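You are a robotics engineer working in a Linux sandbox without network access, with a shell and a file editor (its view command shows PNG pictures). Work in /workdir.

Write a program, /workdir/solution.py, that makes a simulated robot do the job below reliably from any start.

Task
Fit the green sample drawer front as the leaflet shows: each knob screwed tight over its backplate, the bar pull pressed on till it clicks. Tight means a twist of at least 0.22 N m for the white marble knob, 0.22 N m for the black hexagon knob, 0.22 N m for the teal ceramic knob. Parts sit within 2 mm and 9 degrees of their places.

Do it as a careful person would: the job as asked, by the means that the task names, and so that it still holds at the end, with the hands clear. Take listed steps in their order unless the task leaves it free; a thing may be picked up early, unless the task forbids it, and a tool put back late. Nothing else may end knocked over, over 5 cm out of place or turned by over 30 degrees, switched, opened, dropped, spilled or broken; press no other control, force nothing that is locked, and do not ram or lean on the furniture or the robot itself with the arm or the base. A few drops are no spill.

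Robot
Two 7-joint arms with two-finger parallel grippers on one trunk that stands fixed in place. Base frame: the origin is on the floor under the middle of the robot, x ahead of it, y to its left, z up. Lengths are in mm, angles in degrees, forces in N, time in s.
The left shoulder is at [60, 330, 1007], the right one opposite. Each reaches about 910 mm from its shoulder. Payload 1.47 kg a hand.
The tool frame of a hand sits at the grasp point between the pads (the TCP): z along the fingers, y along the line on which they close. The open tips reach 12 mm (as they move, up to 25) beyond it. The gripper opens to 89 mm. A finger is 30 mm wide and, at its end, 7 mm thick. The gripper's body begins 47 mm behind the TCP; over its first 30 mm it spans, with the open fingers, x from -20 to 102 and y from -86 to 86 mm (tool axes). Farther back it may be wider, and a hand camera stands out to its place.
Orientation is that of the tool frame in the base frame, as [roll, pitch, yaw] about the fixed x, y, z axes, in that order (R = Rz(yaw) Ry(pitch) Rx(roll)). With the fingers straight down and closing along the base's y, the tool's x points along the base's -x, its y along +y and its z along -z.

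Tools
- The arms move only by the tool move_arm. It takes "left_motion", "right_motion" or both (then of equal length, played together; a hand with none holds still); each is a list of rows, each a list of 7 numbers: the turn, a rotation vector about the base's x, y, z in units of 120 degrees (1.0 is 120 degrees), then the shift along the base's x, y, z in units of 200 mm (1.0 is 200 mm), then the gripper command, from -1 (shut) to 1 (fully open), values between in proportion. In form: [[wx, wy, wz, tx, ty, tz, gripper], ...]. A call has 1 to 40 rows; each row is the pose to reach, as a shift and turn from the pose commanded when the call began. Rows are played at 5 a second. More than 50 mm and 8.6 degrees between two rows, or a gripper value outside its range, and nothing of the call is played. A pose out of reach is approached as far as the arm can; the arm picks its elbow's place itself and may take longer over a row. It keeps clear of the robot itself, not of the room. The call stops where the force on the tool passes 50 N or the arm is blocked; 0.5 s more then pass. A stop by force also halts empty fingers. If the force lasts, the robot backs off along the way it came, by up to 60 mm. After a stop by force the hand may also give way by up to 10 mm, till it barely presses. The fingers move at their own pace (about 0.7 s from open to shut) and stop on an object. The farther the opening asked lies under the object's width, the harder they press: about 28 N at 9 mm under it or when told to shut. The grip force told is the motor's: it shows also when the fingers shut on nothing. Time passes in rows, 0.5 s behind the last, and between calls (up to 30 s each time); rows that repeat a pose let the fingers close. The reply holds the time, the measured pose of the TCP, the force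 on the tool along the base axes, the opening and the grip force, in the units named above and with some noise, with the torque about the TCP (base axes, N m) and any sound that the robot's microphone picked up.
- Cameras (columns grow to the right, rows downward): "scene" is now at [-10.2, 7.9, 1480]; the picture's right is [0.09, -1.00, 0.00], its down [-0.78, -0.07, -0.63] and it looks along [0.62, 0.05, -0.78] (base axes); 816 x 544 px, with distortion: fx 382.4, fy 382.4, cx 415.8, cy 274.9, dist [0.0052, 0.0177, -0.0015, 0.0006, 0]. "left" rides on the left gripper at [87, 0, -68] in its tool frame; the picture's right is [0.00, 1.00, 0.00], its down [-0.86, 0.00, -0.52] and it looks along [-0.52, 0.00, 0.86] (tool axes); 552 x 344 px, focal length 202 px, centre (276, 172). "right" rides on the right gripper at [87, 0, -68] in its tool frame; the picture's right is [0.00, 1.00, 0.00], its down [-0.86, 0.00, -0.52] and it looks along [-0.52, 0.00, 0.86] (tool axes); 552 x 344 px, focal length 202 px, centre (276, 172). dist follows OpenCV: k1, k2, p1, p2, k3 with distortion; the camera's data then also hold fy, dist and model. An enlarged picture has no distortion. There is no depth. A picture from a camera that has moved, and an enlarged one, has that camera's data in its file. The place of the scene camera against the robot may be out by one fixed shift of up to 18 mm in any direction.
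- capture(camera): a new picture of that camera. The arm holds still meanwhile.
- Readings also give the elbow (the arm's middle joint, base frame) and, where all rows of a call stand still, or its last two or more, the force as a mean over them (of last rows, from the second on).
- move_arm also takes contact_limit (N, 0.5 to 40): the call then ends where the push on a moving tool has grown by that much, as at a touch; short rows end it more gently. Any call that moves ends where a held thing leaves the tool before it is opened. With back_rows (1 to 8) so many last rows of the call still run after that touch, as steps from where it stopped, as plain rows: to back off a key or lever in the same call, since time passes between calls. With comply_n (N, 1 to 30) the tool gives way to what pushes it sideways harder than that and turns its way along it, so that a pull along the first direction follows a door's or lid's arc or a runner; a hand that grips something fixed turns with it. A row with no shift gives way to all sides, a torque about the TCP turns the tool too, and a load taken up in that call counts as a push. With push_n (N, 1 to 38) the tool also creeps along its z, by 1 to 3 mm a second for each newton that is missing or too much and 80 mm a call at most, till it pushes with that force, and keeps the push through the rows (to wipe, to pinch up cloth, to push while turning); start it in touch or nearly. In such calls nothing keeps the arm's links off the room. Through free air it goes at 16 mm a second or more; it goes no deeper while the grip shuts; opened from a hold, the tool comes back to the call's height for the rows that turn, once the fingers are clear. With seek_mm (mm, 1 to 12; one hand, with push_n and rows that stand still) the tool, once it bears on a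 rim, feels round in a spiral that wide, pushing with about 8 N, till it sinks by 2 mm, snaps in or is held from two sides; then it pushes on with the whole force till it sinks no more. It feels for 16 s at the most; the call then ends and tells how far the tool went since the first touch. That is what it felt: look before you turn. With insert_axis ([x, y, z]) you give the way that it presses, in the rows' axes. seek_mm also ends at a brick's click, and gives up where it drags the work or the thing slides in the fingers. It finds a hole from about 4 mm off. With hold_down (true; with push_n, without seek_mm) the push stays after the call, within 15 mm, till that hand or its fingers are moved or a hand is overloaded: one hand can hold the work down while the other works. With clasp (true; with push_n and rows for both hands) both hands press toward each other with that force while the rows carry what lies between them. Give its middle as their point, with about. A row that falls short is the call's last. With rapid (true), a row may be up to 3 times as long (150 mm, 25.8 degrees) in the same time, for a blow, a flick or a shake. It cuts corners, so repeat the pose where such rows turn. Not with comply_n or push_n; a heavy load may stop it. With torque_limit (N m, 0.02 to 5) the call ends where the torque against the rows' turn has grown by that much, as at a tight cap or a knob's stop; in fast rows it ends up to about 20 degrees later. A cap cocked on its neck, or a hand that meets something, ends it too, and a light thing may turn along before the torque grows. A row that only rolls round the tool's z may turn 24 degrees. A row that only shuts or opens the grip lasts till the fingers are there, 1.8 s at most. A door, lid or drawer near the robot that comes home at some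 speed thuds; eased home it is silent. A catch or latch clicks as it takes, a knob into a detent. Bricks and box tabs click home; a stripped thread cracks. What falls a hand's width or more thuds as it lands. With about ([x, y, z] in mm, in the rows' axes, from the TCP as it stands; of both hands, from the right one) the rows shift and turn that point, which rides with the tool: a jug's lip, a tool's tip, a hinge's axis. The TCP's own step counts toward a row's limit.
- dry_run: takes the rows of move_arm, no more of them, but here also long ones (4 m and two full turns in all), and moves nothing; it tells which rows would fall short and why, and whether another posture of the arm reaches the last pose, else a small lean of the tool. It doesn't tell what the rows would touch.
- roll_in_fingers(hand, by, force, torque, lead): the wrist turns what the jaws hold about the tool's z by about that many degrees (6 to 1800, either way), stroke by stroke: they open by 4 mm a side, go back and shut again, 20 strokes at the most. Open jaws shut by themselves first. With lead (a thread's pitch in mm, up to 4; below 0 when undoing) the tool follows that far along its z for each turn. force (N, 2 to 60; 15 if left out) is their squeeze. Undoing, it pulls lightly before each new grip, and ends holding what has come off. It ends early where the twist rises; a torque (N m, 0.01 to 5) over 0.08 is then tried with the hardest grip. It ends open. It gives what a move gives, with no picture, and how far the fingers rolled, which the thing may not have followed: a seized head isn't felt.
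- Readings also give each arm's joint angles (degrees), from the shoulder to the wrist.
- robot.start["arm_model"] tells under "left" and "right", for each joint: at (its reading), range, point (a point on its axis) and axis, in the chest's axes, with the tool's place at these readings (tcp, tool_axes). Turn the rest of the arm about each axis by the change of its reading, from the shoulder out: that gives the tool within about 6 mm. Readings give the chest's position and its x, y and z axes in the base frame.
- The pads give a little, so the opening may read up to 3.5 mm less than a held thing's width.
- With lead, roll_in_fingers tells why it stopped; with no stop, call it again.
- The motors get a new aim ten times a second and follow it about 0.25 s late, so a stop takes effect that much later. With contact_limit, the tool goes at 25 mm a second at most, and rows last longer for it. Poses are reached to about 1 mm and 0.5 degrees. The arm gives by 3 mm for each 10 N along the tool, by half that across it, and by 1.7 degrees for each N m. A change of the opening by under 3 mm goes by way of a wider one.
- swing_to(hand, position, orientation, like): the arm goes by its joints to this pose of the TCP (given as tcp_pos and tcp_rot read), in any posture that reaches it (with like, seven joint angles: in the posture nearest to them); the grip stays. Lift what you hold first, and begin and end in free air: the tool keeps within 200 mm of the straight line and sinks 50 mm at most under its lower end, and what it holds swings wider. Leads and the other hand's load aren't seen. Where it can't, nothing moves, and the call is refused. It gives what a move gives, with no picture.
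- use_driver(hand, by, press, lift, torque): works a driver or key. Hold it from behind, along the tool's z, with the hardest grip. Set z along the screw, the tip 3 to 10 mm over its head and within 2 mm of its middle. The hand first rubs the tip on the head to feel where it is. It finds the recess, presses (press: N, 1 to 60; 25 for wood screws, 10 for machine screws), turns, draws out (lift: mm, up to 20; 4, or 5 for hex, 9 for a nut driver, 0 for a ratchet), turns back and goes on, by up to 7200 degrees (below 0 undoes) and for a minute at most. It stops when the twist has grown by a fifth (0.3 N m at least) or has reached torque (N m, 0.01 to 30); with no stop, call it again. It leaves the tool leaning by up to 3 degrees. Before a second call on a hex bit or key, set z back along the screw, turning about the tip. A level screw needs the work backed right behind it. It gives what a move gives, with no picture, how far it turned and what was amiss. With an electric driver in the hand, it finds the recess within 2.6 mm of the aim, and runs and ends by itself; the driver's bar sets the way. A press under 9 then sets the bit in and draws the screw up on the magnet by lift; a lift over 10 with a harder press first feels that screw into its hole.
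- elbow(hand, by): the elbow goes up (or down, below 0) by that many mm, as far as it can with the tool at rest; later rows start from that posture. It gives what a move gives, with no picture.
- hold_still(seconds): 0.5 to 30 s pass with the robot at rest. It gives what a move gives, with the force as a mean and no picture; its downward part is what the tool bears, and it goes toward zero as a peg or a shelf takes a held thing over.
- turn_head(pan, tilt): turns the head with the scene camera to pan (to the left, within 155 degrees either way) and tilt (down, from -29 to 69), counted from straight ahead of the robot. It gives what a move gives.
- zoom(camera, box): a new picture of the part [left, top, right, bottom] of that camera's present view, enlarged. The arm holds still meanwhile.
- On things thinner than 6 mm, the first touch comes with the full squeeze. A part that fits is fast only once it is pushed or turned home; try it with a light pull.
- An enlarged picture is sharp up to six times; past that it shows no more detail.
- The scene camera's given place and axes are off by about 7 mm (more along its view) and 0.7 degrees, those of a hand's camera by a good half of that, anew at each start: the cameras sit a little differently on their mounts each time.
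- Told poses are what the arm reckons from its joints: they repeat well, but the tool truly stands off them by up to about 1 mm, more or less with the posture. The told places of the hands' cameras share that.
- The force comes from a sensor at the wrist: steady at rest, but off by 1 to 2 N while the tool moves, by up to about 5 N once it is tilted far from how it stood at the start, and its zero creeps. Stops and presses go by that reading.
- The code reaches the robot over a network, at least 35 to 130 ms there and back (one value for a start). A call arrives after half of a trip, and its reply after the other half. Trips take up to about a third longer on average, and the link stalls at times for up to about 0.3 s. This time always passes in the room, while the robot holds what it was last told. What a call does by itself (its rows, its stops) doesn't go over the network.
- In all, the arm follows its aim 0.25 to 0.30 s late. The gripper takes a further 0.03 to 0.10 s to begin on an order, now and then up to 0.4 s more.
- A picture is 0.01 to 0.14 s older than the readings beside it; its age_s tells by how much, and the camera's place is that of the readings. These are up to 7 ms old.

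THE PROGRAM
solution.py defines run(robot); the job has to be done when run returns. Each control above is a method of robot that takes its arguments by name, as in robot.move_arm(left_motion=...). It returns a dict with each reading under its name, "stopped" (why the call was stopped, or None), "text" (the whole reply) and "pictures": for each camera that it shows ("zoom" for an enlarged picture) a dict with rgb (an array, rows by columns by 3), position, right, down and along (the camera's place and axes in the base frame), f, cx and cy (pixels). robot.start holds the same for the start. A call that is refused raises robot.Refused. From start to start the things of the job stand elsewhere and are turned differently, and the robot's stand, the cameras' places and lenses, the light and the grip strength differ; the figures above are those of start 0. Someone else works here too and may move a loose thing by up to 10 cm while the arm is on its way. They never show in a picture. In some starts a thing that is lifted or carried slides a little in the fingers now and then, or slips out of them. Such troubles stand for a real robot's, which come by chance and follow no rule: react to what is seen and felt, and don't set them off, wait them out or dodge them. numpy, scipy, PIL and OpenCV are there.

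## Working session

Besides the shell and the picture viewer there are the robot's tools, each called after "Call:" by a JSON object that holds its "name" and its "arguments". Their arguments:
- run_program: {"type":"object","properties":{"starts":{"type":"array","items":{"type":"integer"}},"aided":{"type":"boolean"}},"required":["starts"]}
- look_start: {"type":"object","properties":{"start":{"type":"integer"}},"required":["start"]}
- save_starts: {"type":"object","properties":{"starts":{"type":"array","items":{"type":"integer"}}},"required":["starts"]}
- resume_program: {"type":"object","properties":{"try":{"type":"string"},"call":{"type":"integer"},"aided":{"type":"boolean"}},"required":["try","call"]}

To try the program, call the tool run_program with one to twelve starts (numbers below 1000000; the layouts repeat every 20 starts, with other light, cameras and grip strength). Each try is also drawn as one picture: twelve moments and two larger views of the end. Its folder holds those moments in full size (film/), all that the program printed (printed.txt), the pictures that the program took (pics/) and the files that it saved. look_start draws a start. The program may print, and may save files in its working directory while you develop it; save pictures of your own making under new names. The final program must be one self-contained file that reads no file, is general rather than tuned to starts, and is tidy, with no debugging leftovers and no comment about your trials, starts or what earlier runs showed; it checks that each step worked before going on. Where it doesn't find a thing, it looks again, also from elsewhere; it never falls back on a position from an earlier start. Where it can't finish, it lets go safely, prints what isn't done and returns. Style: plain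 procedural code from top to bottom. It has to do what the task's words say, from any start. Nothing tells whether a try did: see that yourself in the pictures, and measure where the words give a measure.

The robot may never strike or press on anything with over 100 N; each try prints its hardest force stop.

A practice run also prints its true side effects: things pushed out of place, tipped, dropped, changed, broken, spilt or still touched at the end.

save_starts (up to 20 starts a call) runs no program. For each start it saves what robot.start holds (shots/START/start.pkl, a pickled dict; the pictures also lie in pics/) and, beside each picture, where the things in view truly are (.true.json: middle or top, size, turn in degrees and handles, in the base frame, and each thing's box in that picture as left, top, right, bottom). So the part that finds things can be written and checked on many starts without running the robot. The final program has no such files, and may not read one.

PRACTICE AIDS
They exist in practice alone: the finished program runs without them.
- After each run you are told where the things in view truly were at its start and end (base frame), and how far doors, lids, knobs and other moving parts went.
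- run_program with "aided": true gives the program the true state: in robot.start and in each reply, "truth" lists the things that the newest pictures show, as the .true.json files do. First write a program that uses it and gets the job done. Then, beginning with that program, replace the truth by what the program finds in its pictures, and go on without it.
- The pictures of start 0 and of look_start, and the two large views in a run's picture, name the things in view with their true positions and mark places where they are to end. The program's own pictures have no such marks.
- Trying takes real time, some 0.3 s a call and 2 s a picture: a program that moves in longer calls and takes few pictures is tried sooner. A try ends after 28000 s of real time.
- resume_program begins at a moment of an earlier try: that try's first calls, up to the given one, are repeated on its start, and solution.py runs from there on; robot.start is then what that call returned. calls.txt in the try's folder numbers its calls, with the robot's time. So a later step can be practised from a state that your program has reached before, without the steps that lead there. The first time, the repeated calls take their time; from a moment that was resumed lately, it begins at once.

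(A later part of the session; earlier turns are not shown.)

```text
truly, at the start (base frame, mm): round brass backplate middle [660.0, 353.0, 757.0], turned -90.0 degrees; stepped nickel backplate middle [655.0, 495.0, 757.0], turned -77.0 degrees; copper octagon backplate middle [660.0, 425.0, 757.0], turned -90.0 degrees; white marble knob middle [753.0, -238.0, 755.0], turned -61.0 degrees; black hexagon knob middle [750.0, -331.0, 756.0], turned -118.0 degrees; teal ceramic knob middle [769.0, -52.0, 756.0], turned 49.0 degrees; brass bar pull middle [567.0, -213.0, 756.0], turned -56.0 degrees; sample drawer front middle [615.0, 100.0, 761.0], turned -90.0 degrees
truly, at the end (base frame, mm): round brass backplate middle [648.0, 216.0, 766.0], turned -90.0 degrees; stepped nickel backplate middle [647.0, 101.0, 766.0], turned -90.0 degrees; copper octagon backplate middle [648.0, -14.0, 766.0], turned -90.0 degrees; white marble knob middle [647.0, 216.0, 784.0], turned -56.0 degrees; black hexagon knob middle [648.0, 101.0, 785.0], turned -92.0 degrees; teal ceramic knob middle [648.0, -14.0, 785.0], turned 22.0 degrees; brass bar pull middle [567.0, 101.0, 781.0], turned 90.0 degrees
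                                                                                                                                                                                                                                                                                                                                                                                                                                                                                                                                                                                                                                                                                                                                                                                                                                                                                                                                                                                                                                                                                                                                                                                                                                                                                                                                                                                                                                                                                                                                                                                                                                                                                                                                                                                                                                                                                                                                                                                                                                                                                                                                                                                                                                                                                                                                                                                                                                                                                                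                                                                                      
END 7 1475.0

start 30: the program ran to its end; ended at 2078 s after 831 calls; force stops 0; side effects: none; picture: runs/022_start30/film.png
truly, at the start (base frame, mm): round brass backplate middle [660.0, 353.0, 757.0], turned -90.0 degrees; stepped nickel backplate middle [652.0, 504.0, 757.0], turned -92.0 degrees; copper octagon backplate middle [660.0, 425.0, 757.0], turned -90.0 degrees; white marble knob middle [781.0, -185.0, 755.0], turned -117.0 degrees; black hexagon knob middle [579.0, -255.0, 756.0], turned 52.0 degrees; teal ceramic knob middle [652.0, -205.0, 756.0], turned 37.0 degrees; brass bar pull middle [467.0, -236.0, 756.0], turned 54.0 degrees; sample drawer front middle [615.0, 100.0, 761.0], turned -90.0 degrees
truly, at the end (base frame, mm): round brass backplate middle [649.0, 214.0, 766.0], turned -92.0 degrees; stepped nickel backplate middle [649.0, 99.0, 766.0], turned 90.0 degrees; copper octagon backplate middle [649.0, -16.0, 766.0], turned -89.0 degrees; white marble knob middle [649.0, 214.0, 784.0], turned -111.0 degrees; black hexagon knob middle [649.0, 99.0, 785.0], turned 93.0 degrees; teal ceramic knob middle [649.0, -16.0, 785.0], turned 12.0 degrees; brass bar pull middle [568.0, 99.0, 781.0], turned 90.0 degrees
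                                                                                                                                                                                                                                                                                                                                                                                                                                                                                                                                                                                                                                                                                                                                                                                                                                                                                                                                                                                                                                                                                                                                                                                                                                                                                                                                                                                                                                                                                                                                                                                                                                                                                                                                                                                                                                                                                                                                                                                                                                                                                                                                                                                                                                                                                                                                                                                                                                                                                                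                                                                                      
END 7 2078.1

start 31: the program ran to its end; ended at 1422 s after 551 calls; force stops 0; side effects: none; picture: runs/022_start31/film.png
truly, at the start (base frame, mm): round brass backplate middle [710.0, 253.0, 757.0], turned -90.0 degrees; stepped nickel backplate middle [712.0, 401.0, 757.0], turned -87.0 degrees; copper octagon backplate middle [710.0, 325.0, 757.0], turned -90.0 degrees; white marble knob middle [808.0, -352.0, 755.0], turned -107.0 degrees; black hexagon knob middle [628.0, -294.0, 756.0], turned -121.0 degrees; teal ceramic knob middle [775.0, -245.0, 756.0], turned -128.0 degrees; brass bar pull middle [508.0, -278.0, 756.0], turned -25.0 degrees
truly, at the end (base frame, mm): round brass backplate middle [698.0, 115.0, 766.0], turned -91.0 degrees; stepped nickel backplate middle [698.0, -1.0, 766.0], turned -91.0 degrees; copper octagon backplate middle [698.0, -116.0, 766.0], turned -90.0 degrees; white marble knob middle [698.0, 114.0, 784.0], turned -90.0 degrees; black hexagon knob middle [698.0, -1.0, 785.0], turned -151.0 degrees; teal ceramic knob middle [698.0, -116.0, 785.0], turned -153.0 degrees; brass bar pull middle [617.0, -1.0, 781.0], turned 90.0 degrees
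                                                                                                                                                                                                                                                                                                                                                                                                                                                                                                                                                                                                                                                                                                                                                                                                                                                                                                                                                                                                                                                                                                                                                                                                                                                                                                                                                                                                                                                                                                                                                                                                                                                                                                                                                                                                                                                                                                                                                                                                                                                                                                                                                                                                                                                                                                                                                                                                                                                                                                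                                                                                      
END 7 1422.1
```

```bash
cd /workdir; cut -c1-190 runs/022_start30/printed.txt | grep -v '^ *$' | grep -v '^   follow'
```

```text
[  46  1.0] calibrate_hand left [615.6  99.5 763.3] yaw 0.07 mount [-0.3 -0.1  2.4]
[  88  1.2] calibrate_hand right [615.8  99.1 763.9] yaw -0.07 mount [-1.   3.4  5.6]
[  94 12.3] survey 0.9 lf [874.  69.] 18 rack True rou [660 352 755] t0 | ste [653 502 755] t1 | cop [660 424 755] t0 | whi [ 782 -187  740] t0 | bla [ 579 -256  740] t0 | tea [ 652 -206  74
[ 114  0.4] look_at round  left 0.97 [659.9 352.3 753.9] err [-0.1 -0.7 -1.1] tilt 0.2/0 yaw 0.8
[ 114  0.5] make_plan left goal=seat lean 0 w 52 cost 2.9 place [648.8 214.5 787.3] yaw -45 tilt 0
[ 122  0.0] close_on True left w 52 open 51.8 miss [-0.7 -0.2 -1.3]
   ! move_arm stopped in row 2 (left hand): the held thing left the tool; the commanded pose is now the measured one None {}
[ 124  0.0] travel FAILED left at [659.2 351.7 809.5] for [648.5 214.7 809. ] open 0.0
[ 124  0.0] insert False foot 23.5 open 0.0
[ 127  0.0] set_down left
[ 127  0.0] put_down False [659.5 351.5 786.8]
[ 131  4.2] survey 0.9 lf [874.  68.] 18 rack True rou [659 352 755] t0 | ste [653 503 755] t1 | cop [660 424 755] t0 | whi [ 782 -187  740] t0 | bla [ 579 -256  740] t0 | tea [ 652 -206  74
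[ 142  0.4] look_at round  left 0.97 [658.9 351.9 753.9] err [-0.1 -0.1 -1.1] tilt 0.3/0 yaw 0.5
[ 142  0.5] make_plan left goal=seat lean 0 w 52 cost 2.0 place [643.6 211.5 786.5] yaw 30 tilt 0
[ 150  0.0] close_on True left w 52 open 51.8 miss [-0.7  0.  -0.2]
   ! move_arm stopped in row 8 (left hand): the held thing left the tool; the commanded pose is now the measured one None {}
[ 153  0.0] travel FAILED left at [644.6 226.1 810.9] for [643.1 211.2 809.4] open 0.0
[ 153  0.0] insert False foot 24.5 open 0.0
[ 156  0.0] set_down left
[ 156  0.0] put_down False [650.3 229.3 787.8]
[ 161  4.2] survey 0.9 lf [874.  68.] 18 rack True rou [650 247 764] t0 | ste [653 503 755] t1 | cop [660 424 755] t0 | whi [ 782 -187  740] t0 | bla [ 579 -256  740] t0 | tea [ 652 -206  74
[ 172  0.3] look_at round  left 0.95 [648.6 247.3 762.5] err [-0.4 -0.7 -1.5] tilt 0.4/0 yaw -0.8
[ 172  0.5] make_plan left goal=seat lean 0 w 52 cost 3.3 place [648.8 214.5 787.3] yaw -60 tilt 0
[ 181  0.0] close_on True left w 52 open 51.5 miss [-0.1 -0.3  0.1]
[ 184  0.0] look_in_hand None 0.97 [  0.5   0.  -24.2] err [-0.3 -0.1 -1.2] tilt 0.2/0 yaw -0.7
[ 186  0.1] insert False foot 13.0 open 5.8
[ 189  0.0] set_down left
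[ 189  0.0] put_down False [648.8 214.3 776.3]
[ 194  3.9] survey 0.91 lf [874.  68.] 18 rack True rou [641 211 774] t0 | ste [653 503 755] t1 | cop [661 424 755] t0 | whi [ 782 -187  740] t0 | bla [ 579 -256  740] t0 | tea [ 652 -206  7
[ 204  0.7] look_at round  left 0.95 [648.8 214.4 763. ] err [-0.2 -0.6 -1. ] tilt 0.2/0 yaw 2.4
[ 204  0.5] make_plan left goal=seat lean 0 w 52 cost 1.6 place [654.8 214.5 786.5] yaw 0 tilt 0
[ 211  0.0] close_on True left w 52 open 51.8 miss [0.5 0.5 0.8]
[ 213  0.0] look_in_hand None 0.97 [ -6.9   0.  -23.6] err [ 0.1  0.9 -1.1] tilt 0.6/0 yaw 2.8
   ! move_arm  None {'push_n': 5}
[ 219  0.1] insert True foot -0.0 open 51.8
[ 223  0.1] in_seat round  True 0.97 off [-0.  -0.4 -0.4] tilt 0.2 yaw -1.0; err [-0.2  0.1 -1.1] tilt 0.2/0 yaw 1.1
Fitted: round brass backplate
[ 227  0.8] look_at steppe left 0.88 [652.7 503.2 754.3] err [ 0.7 -0.8 -0.7] tilt 0.3/0 yaw 0.3
[ 227  0.1] make_plan left goal=seat lean 0 w 40 cost 0.2 place [649.   99.5 788. ] yaw 0 tilt 0
[ 236  0.0] close_on True left w 40 open 40.0 miss [ 0.4  0.4 -0.2]
   ! move_arm stopped in row 18 (left hand): the held thing left the tool; the commanded pose is now the measured one None {}
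[ 241  0.0] travel FAILED left at [651.3 228.6 811.7] for [649.4  99.6 810.7] open 0.0
[ 241  0.0] insert False foot 24.0 open 0.0
[ 244  0.0] set_down left
[ 244  0.0] put_down False [650.8 228.6 787.3]
[ 248 14.6] survey 0.9 lf [874.  68.] 18 rack True ste [658 305 740] t0 | cop [661 424 755] t0 | whi [ 782 -187  740] t0 | bla [ 579 -256  740] t0 | tea [ 652 -206  740] t0 | bar [ 467 -237 
[ 268 14.1] look_at steppe left 0.76 [652.2 301.3 748.3] err [ 0.6  0.1 -0.4] tilt 22.6/23 yaw 1.0
[ 268  0.2] make_plan NONE
   ! move_arm  None {'push_n': 5}
[ 295  0.4] drag_clear 
[ 300 15.5] survey 0.91 lf [874.  69.] 18 rack True ste [658 306 740] t0 | cop [660 424 755] t0 | whi [ 782 -187  740] t0 | bla [ 579 -256  740] t0 | tea [ 652 -206  740] t0 | bar [ 467 -237
[ 323 13.5] look_at steppe left 0.81 [651.2 301.2 748.3] err [ 0.6 -0.  -0.4] tilt 22.6/23 yaw 1.0
[ 323  0.2] make_plan NONE
   ! move_arm  None {'push_n': 5}
[ 348  0.4] drag_clear 
[ 354 13.2] survey 0.9 lf [874.  68.] 18 rack True ste [659 302 740] t0 | cop [661 424 755] t0 | whi [ 783 -187  740] t0 | bla [ 580 -256  740] t0 | tea [ 652 -206  740] t0 | bar [ 467 -237 
[ 374 14.4] look_at steppe None 0.54 [659.2 302.3 739.7] err [ 3.2 -0.7 -9.3] tilt 0.2/27 yaw -0.6
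[ 394 13.8] survey 0.91 lf [874.  68.] 18 rack True ste [659 302 740] t0 | cop [661 424 755] t0 | whi [ 782 -187  740] t0 | bla [ 579 -256  740] t0 | tea [ 652 -206  740] t0 | bar [ 467 -237
[ 413 14.0] look_at steppe None 0.76 [659.  301.6 740. ] err [ 3.  -1.4 -9. ] tilt 0.1/27 yaw -2.5
[ 434 14.3] survey 0.9 lf [874.  69.] 18 rack True ste [848 141 758] t0 | cop [661 424 755] t0 | whi [ 782 -187  740] t0 | bla [ 579 -256  740] t0 | tea [ 652 -206  740] t0 | bar [ 467 -237 
[ 454 14.4] look_at steppe None 0.40 [848.  140.8 758.3] err [ 192.  -162.2    9.3] tilt 0.2/27 yaw 86.1
[ 474 13.9] survey 0.9 lf [874.  69.] 18 rack True ste [848 141 758] t0 | cop [660 424 755] t0 | whi [ 782 -187  740] t0 | bla [ 579 -256  740] t0 | tea [ 652 -206  740] t0 | bar [ 467 -237 
[ 494 15.4] look_at steppe None 0.64 [848.2 140.8 758.3] err [ 192.2 -162.2    9.3] tilt 0.2/27 yaw 86.7
[ 515 13.2] survey 0.91 lf [874.  68.] 18 rack True cop [661 424 755] t0 | whi [ 782 -187  740] t0 | bla [ 579 -256  740] t0 | tea [ 652 -206  740] t0 | bar [ 467 -237  740] t0
[ 631 39.3] sweep stepped nickel backplate [707.6  69.9 741.9]
[ 642  0.0] swing_home right
[ 647  8.0] look_at steppe None 0.85 [707.6  69.9 741.9] err [  51.6 -233.1   -7.1] tilt 0.3/27 yaw 67.8
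[ 660 14.1] survey 0.91 lf [874.  69.] 18 rack True cop [661 424 755] t0 | whi [ 782 -187  740] t0 | bla [ 579 -256  740] t0 | tea [ 652 -206  740] t0 | bar [ 467 -237  740] t0
[ 730  0.0] swing_home left
[ 779 43.3] sweep stepped nickel backplate [707.4  71.5 742. ]
[ 785  7.2] look_at steppe None 0.83 [707.4  71.5 742. ] err [  51.4 -231.5   -7. ] tilt 0.1/27 yaw 68.9
[ 803  0.0] swing_home right
[ 803 14.5] survey 0.91 lf [874.  69.] 18 rack True cop [661 424 755] t0 | whi [ 782 -187  740] t0 | bla [ 579 -256  740] t0 | tea [ 652 -206  740] t0 | bar [ 467 -237  740] t0
[ 917 41.0] sweep stepped nickel backplate [0. 0. 0.]
[ 927  0.0] swing_home right
[ 927 14.5] survey 0.91 lf [874.  68.] 18 rack True ste [658 302 740] t0 | cop [661 424 755] t0 | whi [ 782 -187  740] t0 | bla [ 579 -256  740] t0 | tea [ 652 -206  740] t0 | bar [ 467 -237
[ 946 15.0] look_at steppe left 0.91 [656.  301.3 749.2] err [-0.5 -0.6 -0.1] tilt 26.9/27 yaw 0.3
[ 946  0.2] make_plan NONE
   ! move_arm  None {'push_n': 5}
[ 977  0.4] drag_clear 
[ 986  0.0] swing_home left
[ 986 15.6] survey 0.91 lf [874.  69.] 18 rack True ste [663 304 740] t0 | cop [661 424 755] t0 | whi [ 782 -187  740] t0 | bla [ 579 -256  740] t0 | tea [ 652 -206  740] t0 | bar [ 467 -237
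[1008 15.1] look_at steppe left 0.93 [655.5 301.5 748.8] err [-0.1 -0.7  0.1] tilt 24.4/24 yaw 1.4
[1008  0.2] make_plan NONE
   ! move_arm  None {'push_n': 5}
[1036  0.4] drag_clear 
[1041 14.3] survey 0.91 lf [874.  69.] 18 rack True ste [663 305 740] t0 | cop [660 424 755] t0 | whi [ 782 -187  740] t0 | bla [ 579 -256  740] t0 | tea [ 652 -206  740] t0 | bar [ 467 -237
[1061 15.2] look_at steppe left 0.92 [654.9 301.5 748.7] err [ 0.3 -0.7 -0. ] tilt 24.3/24 yaw 1.2
[1061  0.2] make_plan NONE
   ! move_arm  None {'push_n': 5}
[1092  0.4] drag_clear 
[1097 14.9] survey 0.9 lf [874.  69.] 18 rack True ste [661 307 740] t0 | cop [660 424 755] t0 | whi [ 782 -187  740] t0 | bla [ 579 -256  740] t0 | tea [ 652 -206  740] t0 | bar [ 467 -237 
[1118 14.4] look_at steppe left 0.93 [654.1 301.7 748.8] err [ 0.5 -0.5  0.1] tilt 23.8/23 yaw 1.3
[1118  0.2] make_plan NONE
   ! move_arm  None {'push_n': 5}
[1146  0.4] drag_clear 
[1150 13.8] survey 0.91 lf [874.  69.] 18 rack True ste [662 304 740] t0 | cop [661 424 755] t0 | whi [ 782 -187  740] t0 | bla [ 579 -256  740] t0 | tea [ 652 -206  740] t0 | bar [ 467 -237
[1170 14.5] look_at steppe left 0.93 [654.  301.3 748.9] err [ 0.4 -0.9  0.2] tilt 23.8/23 yaw 1.3
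[1170  0.2] make_plan NONE
   ! move_arm  None {'push_n': 5}
[1203  0.4] drag_clear 
[1214  0.0] swing_home left
[1214 14.1] survey 0.91 lf [874.  68.] 18 rack True ste [660 307 740] t0 | cop [660 424 755] t0 | whi [ 782 -187  740] t0 | bla [ 579 -256  740] t0 | tea [ 652 -206  740] t0 | bar [ 467 -237
[1236 14.7] look_at steppe left 0.93 [652.4 301.2 748.5] err [-0.2  0.  -0.2] tilt 23.1/23 yaw 1.2
[1236  0.2] make_plan NONE
   ! move_arm  None {'push_n': 5}
[1266  0.4] drag_clear 
[1273  4.5] survey 0.91 lf [874.  68.] 18 rack True ste [693 325 745] t0 | cop [660 424 755] t0 | whi [ 782 -187  740] t0 | bla [ 579 -256  740] t0 | tea [ 652 -206  740] t0 | bar [ 467 -237
[1283  1.4] look_at steppe left 0.89 [691.3 324.6 744.8] err [ 0.3 -0.4 -1.2] tilt 0.5/0 yaw 0.2
[1283  0.1] make_plan left goal=seat lean 0 w 76 cost 9.7 place [649.   93.5 780.5] yaw -90 tilt 0
[1293  0.0] close_on True left w 76 open 76.0 miss [ 0.1 -0.7  0.2]
[1303  0.1] look_in_hand None 0.91 [ -4.6   0.  -19.5] err [ 0.1 -0.6 -0.5] tilt 0.4/0 yaw -0.2
   ! move_arm  None {'push_n': 5}
[1310  0.2] insert True foot 0.1 open 76.0
[1313  0.3] in_seat steppe True 0.96 off [ 0.4 -0.   0.2] tilt 0.3 yaw 0.3; err [ 0.4 -0.5 -0.5] tilt 0.3/0 yaw 0.3
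Fitted: stepped nickel backplate
[1318  0.3] look_at copper left 0.97 [660.3 424.5 754.1] err [ 0.3 -0.5 -1. ] tilt 0.2/0 yaw -0.0
[1318  0.2] make_plan left goal=seat lean 0 w 50 cost 0.9 place [649.1 -15.5 786.8] yaw 0 tilt 0
[1325  0.0] close_on True left w 50 open 50.0 miss [-0.1  0.4 -1.1]
   ! move_arm stopped in row 8 (left hand): the held thing left the tool; the commanded pose is now the measured one None {}
[1328  0.1] travel FAILED left at [657.4 310.6 810. ] for [649.  -15.6 808.7] open 0.0
[1328  0.1] insert False foot 24.3 open 0.0
[1331  0.0] set_down left
[1331  0.0] put_down False [657.6 310.6 787.6]
[1336  4.2] survey 0.9 lf [874.  69.] 18 rack True cop [665 386 745] t1 | whi [ 782 -187  740] t0 | bla [ 579 -256  740] t0 | tea [ 652 -206  740] t0 | bar [ 467 -237  740] t0
[1346  0.3] look_at copper left 0.96 [659.1 382.8 749.4] err [ 0.1 -0.8 -1.8] tilt 11.2/11 yaw 0.2
[1346  0.2] make_plan left goal=seat lean 0 w 50 cost 5.3 place [649.1  -9.5 786.8] yaw -90 tilt 0
[1356  0.0] close_on True left w 50 open 50.0 miss [-0.   0.8 -0. ]
[1363  0.0] look_in_hand None 0.98 [  6.9   0.  -22.8] err [-0.4 -0.6 -0.8] tilt 0.6/1 yaw -0.1
   ! move_arm  None {'push_n': 5}
[1370  0.1] insert True foot 0.9 open 50.0
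[1375  0.1] in_seat copper True 0.97 off [ 0.2 -0.7 -0.3] tilt 0.1 yaw 0.6; err [ 0.3 -0.2 -1.1] tilt 0.1/0 yaw -0.4
Fitted: copper octagon backplate
[1385  0.4] look_at white  right 0.94 [ 782.  -186.1  739.9] err [ 1.  -1.1 -0.1] tilt 0.1/0 yaw 0.0
[1385  1.0] make_plan right goal=spot lean -15 w 34 cost 2.9 place [567.9 196.6 800.8] yaw 40 tilt 15
[1394  0.0] close_on True right w 34 open 33.5 miss [-0.1  0.   0.6]
[1404  0.0] look_in_hand None 0.83 [ -5.8   0.3 -37.2] err [ 0.3  0.3 -0.2] tilt 1.2/1 yaw 0.0
[1410  0.1] put_down True [570.8 199.4 764. ]
[1420  0.5] look_at white  left 0.91 [571.1 198.8 764. ] err [ 0.5 -0.2  0. ] tilt 1.6/0 yaw 0.0
[1420  0.9] make_plan left goal=seat lean 0 w 34 cost 0.1 place [648.8 214.5 805.8] yaw -4 tilt 0
[1428  0.0] close_on True left w 34 open 33.5 miss [-0.2 -0.1  0.3]
[1431  0.1] in_seat round  None 0.49 off [-0.  -0.4 -0.4] tilt 0.2 yaw -1.0; err [-0.2  0.1 -1.1] tilt 0.2/0 yaw 1.1
[1431  0.0] look_in_hand None 0.79 [ -0.6   0.9 -40.6] err [ 0.1 -0.3 -0.9] tilt 3.2/7 yaw 0.0
   ! move_arm  None {'push_n': 5}
[1436  0.2] insert True foot 9.3 open 33.5
   roll 840.0 None [648.2, 215.1, 807.3] None
   roll 840.0 None [648.4, 215.1, 806.9] None
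   roll 433.0 the twist at the wrist rose to the torque asked for [648.8, 214.9, 805.4] None
[1607  0.0] in_seat white  True 0.85 off [ 0.6 -0.1  0.4] tilt 0.3 yaw 0.0; err [ 0.5 -0.6 -0.3] tilt 0.3/0 yaw 0.0
Fitted: white marble knob
[1618  0.4] look_at black  right 0.90 [ 580.  -256.   739.8] err [ 0.9 -0.9 -0.2] tilt 0.1/0 yaw -0.2
[1618  1.0] make_plan right goal=spot lean 0 w 32 cost 0.7 place [570.8  99.2 801.5] yaw 40 tilt 0
[1626  0.0] close_on True right w 32 open 32.0 miss [ 0.2 -0.1 -0.3]
[1632  0.1] look_in_hand None 0.74 [ -0.9  -0.1 -37.7] err [0.3 0.2 0.2] tilt 0.2/0 yaw -0.0
[1638  0.1] put_down True [571.4  99.3 763.6]
[1649  0.6] look_at black  left 0.82 [572.2  99.  763.8] err [ 1.2  0.  -0.2] tilt 0.0/0 yaw 0.1
[1649  0.7] make_plan left goal=seat lean 0 w 32 cost 0.2 place [649.   99.5 805.9] yaw -4 tilt 0
[1657  0.0] close_on True left w 32 open 32.0 miss [-0.6  0.1 -0.7]
[1661  0.2] in_seat steppe True 0.64 off [0.7 0.4 0.1] tilt 0.2 yaw 0.2; err [ 0.7 -0.1 -0.6] tilt 0.2/0 yaw 0.3
[1661  0.0] look_in_hand None 0.81 [ -0.1  -0.  -37.5] err [ 0.1  0.6 -0.6] tilt 0.6/0 yaw 0.1
   ! move_arm  None {'push_n': 5}
[1666  0.4] insert True foot 10.7 open 32.0
   roll 840.0 None [648.8, 100.3, 807.9] None
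   roll 840.0 None [648.2, 100.3, 806.8] None
   roll 390.0 the twist at the wrist rose to the torque asked for [648.0, 100.4, 806.6] None
[1827  0.1] in_seat black  True 0.93 off [-0.  -0.   0.2] tilt 0.1 yaw 2.5; err [-0.  -0.5 -0.5] tilt 0.1/0 yaw -0.4
Fitted: black hexagon knob
[1841  0.4] look_at teal c right 0.95 [ 650.8 -205.7  738.3] err [-0.3 -0.8 -1.8] tilt 3.1/0 yaw 0.0
[1841  0.9] make_plan right goal=seat lean 0 w 34.5 cost 0.3 place [649.1 -15.9 806.3] yaw 11 tilt 0
[1850  0.0] close_on True right w 34.5 open 34.9 miss [-0.2 -0.5 -0.2]
[1855  0.1] in_seat copper True 0.55 off [-0.  -0.2 -0.5] tilt 0.3 yaw 0.5; err [ 0.  -1.1 -0.7] tilt 0.3/0 yaw -0.5
[1855  0.0] look_in_hand None 0.85 [  1.6  -0.2 -35.7] err [ 0.6  0.1 -0.3] tilt 3.0/3 yaw 0.0
   ! move_arm  None {'push_n': 5}
[1861  0.2] insert True foot 10.4 open 34.9
   roll 840.0 None [647.9, -15.9, 807.1] None
   roll 840.0 None [648.3, -16.3, 809.4] None
   roll 442.0 the twist at the wrist rose to the torque asked for [649.4, -15.2, 806.9] None
[2034  0.0] in_seat teal c True 0.74 off [-0.2  0.   0.5] tilt 0.3 yaw 0.0; err [ 0.9 -0.6  0.4] tilt 0.3/0 yaw 0.0
Fitted: teal ceramic knob
[2039  0.9] look_at bar pu right 0.91 [ 466.9 -236.5  739.4] err [-0.1 -0.5 -0.6] tilt 0.0/0 yaw -0.5
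[2039  0.2] make_plan right goal=seat lean 0 w 14 cost 1.3 place [569.3  98.5 810.1] yaw 90 tilt 0
[2049  0.0] close_on True right w 14 open 14.0 miss [-0.2 -1.1  0.5]
[2056  0.0] look_in_hand None 0.78 [  0.3   0.3 -46.9] err [ 0.2 -1.1 -0.4] tilt 1.4/1 yaw 0.0
   ! move_arm  None {'push_n': 5}
[2061  0.2] insert True foot 0.3 open 14.0
   ! move_arm  snap {'push_n': 15}
[2071  0.0] press_home True
[2072  0.2] in_seat bar pu True 0.96 off [-0.8 -0.6 -0.3] tilt 0.1 yaw 0.1; err [ 0.5 -1.2 -0.4] tilt 0.1/0 yaw -0.0
Fitted: bar pull
END 7 2078.1
```

```bash
cd /workdir; for s in 20 21 22 23 24 25 26 27 28 29 30 31; do echo "== $s"; grep '   follow' runs/022_start$s/printed.txt | sed 's/   follow //; s/ err.*//' | tr -s ' ' | tr '\n' ' ' | cut -c1-900; echo; done; grep -h "roll" runs/022_start*/printed.txt | cut -c1-150 | sed 's/\[.*//' | sort | uniq -c | sort -rn | head -30
```

```text
== 20
[ 0. -0.3] 0.06 [-0. -0.3] 0.05 [-0.5 0.1] -0.03 [-0.2 0.2] -0.01 [-0.5 0.3] -0.05 [-0.3 -0.2] -0.04 [-0.2 -0.7] 0.11 [ 0.5 -0.8] 0.13 [ 0.3 -0.4] 0.07 [0. 0.1] 0.15 [-0.2 0.3] 0.21 [-0. -0.1] 0.20 [-0.5 0.4] 0.18 [-0.3 0.4] 0.22 [-0.3 0.3] 0.15 [-0.7 0.1] 0.23 [0.3 0.4] 0.12 [0.3 0. ] 0.24 [0.4 0.3] 0.23 

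== 21
[-0.4 -0.4] -0.03 [-0.6 -0.6] -0.19 [ 0. -0.4] 0.02 [-0.3 -0.3] 0.01 [-0.1 -0.2] -0.01 [0.2 0.4] -0.12 [0.4 0.3] -0.09 [-0.2 -0.3] -0.00 [-0.1 0.1] 0.02 [0.8 0.1] 0.01 [0.5 0.3] -0.04 [-0.1 0.4] -0.17 [0.8 0.2] -0.01 [0.5 0.1] -0.01 [ 0. -0.1] -0.07 [0.9 0.4] -0.07 [1. 0.1] 0.06 [1. 0.8] 0.03 

== 22
[-0.4 -0.1] -0.11 [-0.5 -0.1] -0.15 [-0.1 0.4] -0.06 [0. 0.1] -0.01 [-0.3 0.4] -0.01 [-0. 0.1] -0.02 [-0.3 -0.4] -0.06 [-0.5 -0.1] -0.03 [-0.9 -0.7] -0.15 [0.1 0.4] -0.04 [0.3 0.3] -0.03 [0.4 1.1] 0.01 [-0.4 -0.2] 0.01 [-0.1 0.5] -0.14 [-0.2 0.2] 0.04 [-0.6 -0.1] 0.03 [-0.4 0.1] 0.06 [ 0.1 -0.2] 0.12 [0.5 0.1] 0.15 [0.3 0.5] 0.16 

== 23
[-0.1 0.5] -0.01 [-0.3 0.2] -0.03 [-0.6 -0.1] 0.08 [-1. 0.] 0.07 [-0.4 0. ] 0.13 [ 0.7 -0.8] -0.01 [-0.1 0.1] -0.04 [0.1 0.4] 0.02 [0.3 1.3] 0.06 [0.3 0. ] 0.02 [ 0.1 -0.1] -0.04 [ 0.1 -0.5] -0.18 [-0.5 -0.7] 0.01 [-0.9 0. ] 0.05 [-0.1 -0.1] -0.04 [-0.1 -0.3] -0.04 [-0.4 -0.1] -0.16 [ 0.1 -0.7] -0.04 [ 0.3 -0.3] -0.02 [-0.3 -0.4] -0.09 [ 0.2 -0.3] -0.06 [-0.2 -0.1] 0.00 [ 0.1 -0.1] -0.04 [ 0. -0.8] -0.12 [ 0.5 -0.7] -0.10 

== 24
[-0.2 0.1] 0.08 [-0.2 -0.3] 0.06 [-0.2 0.5] 0.21 [ 0.4 -0.9] 0.00 [ 0.3 -0.9] -0.00 [ 0.1 -0.6] -0.04 [ 0.3 -1.1] -0.00 [-0.7 0.4] 0.03 [-0.4 0.1] 0.03 [-0.6 0.2] 0.03 [-0.1 0. ] 0.04 [-0.1 0. ] 0.02 [ 0.2 -0.3] 0.11 [0.2 0. ] 0.20 [-0.5 0.5] 0.47 [-0.4 0.6] 0.07 [-0.7 0.2] 0.13 [-0.4 -0.1] 0.06 [-0.5 0.5] -0.02 [-0.5 0.9] -0.03 [ 0.2 -0. ] 0.01 [ 0.7 -0. ] -0.02 [0.5 0.2] 0.03 

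== 25
[-0.1 -0.4] 0.02 [-0.1 -0.1] 0.04 [-0.4 0.3] -0.03 [-0.4 0.1] -0.02 [-0.3 -0. ] -0.02 [-0.6 -0.5] 0.00 [-0.4 0.2] -0.02 [-0.2 0.2] -0.06 [-0.3 0.1] 0.02 [-0.1 -0.1] -0.04 [-0.7 -1. ] 0.11 [-1. 0.2] -0.04 [0.2 0. ] 0.01 [0.5 0.2] -0.00 [0.3 0.3] -0.07 [0.5 0.3] -0.09 [0.2 0.5] -0.08 [0.6 0.5] -0.07 [1. 0.] -0.06 [ 0.7 -0.2] -0.08 

== 26
[-0.6 -0.2] 0.05 [-0.6 -0.5] 0.04 [-0.2 -0.2] -0.04 [-0.4 -0.1] -0.07 [-0.2 -0. ] -0.06 [-0.2 0.4] 0.01 [0.1 0.4] -0.08 [-0.2 -0.1] -0.03 [-0.7 -0.1] -0.02 [-0.2 0.3] -0.02 [ 0.2 -0.1] -0.01 [0.4 0.3] -0.05 [-0.6 0.9] -0.16 [ 0.6 -0.2] 0.11 [ 0.7 -0.1] 0.08 [ 0.4 -0.3] -0.03 [ 0.2 -0.4] -0.02 [ 0.6 -0. ] -0.02 [ 0.6 -0.4] -0.01 

== 27
[-0.2 -0.2] -0.02 [-0.1 0.1] -0.02 [-0.4 -0.1] 0.01 [-0.4 -0.3] 0.01 [-0.8 -0.2] -0.00 [-0.5 0. ] -0.05 [-0.4 0.1] 0.01 [-0.4 0.3] 0.00 [-0.7 0.1] 0.13 [-0.6 0.1] 0.21 [-0.3 -0.4] 0.15 [-0.9 1.4] 0.04 [-0.1 -0.3] -0.01 [-0.4 -0.4] -0.05 [-0.1 0.1] 0.03 [0.1 0. ] -0.14 [0.2 0.1] -0.11 [0.5 0.9] -0.04 

== 28
[ 0.2 -1.1] 0.22 [ 0.5 -0.4] 0.07 [-0. 0.6] 0.04 [-0.8 1. ] -0.19 [ 0.1 -0.1] -0.01 [-0.6 -0.3] -0.05 [-0.5 -0.3] -0.04 [ 0.5 -0.6] 0.03 [ 0.3 -0.6] 0.00 [-0.2 0.1] 0.11 [-0.6 0.4] 0.14 [0.1 0.1] 0.20 [-0.2 0.6] 0.16 [0. 0.8] 0.11 [-0.2 0.1] 0.06 [-0.2 0.4] -0.05 [-0.5 -0. ] -0.06 [-0.4 0. ] -0.07 

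== 29
[-0.1 -0.1] 0.08 [-0.3 0.2] 0.03 [-0.1 0.2] 0.01 [-0. 0.4] 0.03 [-0.2 0.3] 0.07 [0. 0.5] 0.02 [-0.1 0.3] -0.00 [0. 0.] 0.00 NOFIT [-0.5 -0.7] -0.30 [ 0.1 -0. ] -0.23 [0.1 1.7] -0.23 [-0.6 1.7] 0.03 [0.1 0. ] 0.01 [ 0. -0.5] 0.02 [ 0.1 -0.7] -0.02 [-0.4 0.4] 0.08 [-0.3 0.2] 0.09 [-0.4 0.2] 0.08 [-0. -0.4] 0.07 [-0.4 0.8] 0.08 [-0.4 0.5] 0.07 [-0.3 -0.3] 0.08 [-0.3 0.6] 0.08 [-0.2 0.5] 0.08 [-0.3 0.8] 0.18 [-0.4 -0.3] 0.15 [-0.6 0.6] 0.16 [-0.6 0.5] 0.15 [-0.5 0.5] 0.15 [-0.3 -0.4] 0.15 [-0.6 0.4] 0.13 [-0.4 0.7] 0.13 [-0.5 0.9] 0.17 [ 0.1 -1. ] 0.01 [ 0. -0.8] -0.02 [ 0.2 -0.8] -0.01 [0. 0.] 0.00 NOFIT [ 0.1 -1.9] 0.04 [-0.3 -1.5] -0.04 [-0.1 0.1] 0.00 [ 0.4 -0.1] 0.11 [0.7 0. ] 0.14 [0.9 0.1] 0.14 

== 30
[ 0.1 -0.6] 0.06 [ 0.2 -0.1] -0.03 [ 0.1 -0.1] -0.01 [0.3 0.4] -0.10 [ 0.3 -0.2] -0.10 [ 0.2 -0.2] -0.09 [ 0.2 -0.4] -0.07 [ 0. -0.2] -0.06 [ 0.2 -0.4] -0.07 [ 0.5 -0.1] -0.02 [0.3 0.2] -0.04 [-0.1 0.3] -0.07 [ 0.5 -0. ] -0.04 [0.5 0.1] -0.07 [ 0.6 -0.4] -0.02 [ 1.1 -0.7] -0.07 [-0.1 -0.1] 0.11 [-0.2 -0.3] 0.08 

== 31
[-0.6 -0.3] 0.03 [-0.5 -0.3] 0.03 [0. 0.2] 0.03 [0. 0.2] 0.00 [0. 0.9] 0.04 [-0.2 1. ] 0.03 [ 0.5 -0.2] -0.01 [ 0.3 -0.3] -0.03 [0.2 0. ] -0.02 [-0.1 0. ] 0.08 [-0.3 -0.3] 0.16 [-0. -0.9] 0.14 [-0.7 0.2] -0.01 [-0.7 -1. ] -0.06 [ 0. -0.3] -0.00 [-0.5 -0.3] -0.05 [-0. -0.5] 0.03 [0.7 0. ] 0.08 [ 0.6 -0.1] 0.07 

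     72    roll 840.0 None 
      5    roll 437.0 the twist at the wrist rose to the torque asked for 
      4    roll 435.0 the twist at the wrist rose to the torque asked for 
      4    roll 433.0 the twist at the wrist rose to the torque asked for 
      3    roll 438.0 the twist at the wrist rose to the torque asked for 
      3    roll 423.0 the twist at the wrist rose to the torque asked for 
      2    roll 442.0 the twist at the wrist rose to the torque asked for 
      2    roll 436.0 the twist at the wrist rose to the torque asked for 
      2    roll 432.0 the twist at the wrist rose to the torque asked for 
      1    roll 603.0 the twist at the wrist rose to the torque asked for 
      1    roll 459.0 the twist at the wrist rose to the torque asked for 
      1    roll 434.0 the twist at the wrist rose to the torque asked for 
      1    roll 431.0 the twist at the wrist rose to the torque asked for 
      1    roll 429.0 the twist at the wrist rose to the torque asked for 
      1    roll 428.0 the twist at the wrist rose to the torque asked for 
      1    roll 421.0 the twist at the wrist rose to the torque asked for 
      1    roll 399.0 the twist at the wrist rose to the torque asked for 
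      1    roll 390.0 the twist at the wrist rose to the torque asked for 
      1    roll 389.0 the twist at the wrist rose to the torque asked for 
      1    roll 388.0 the twist at the wrist rose to the torque asked for 
```

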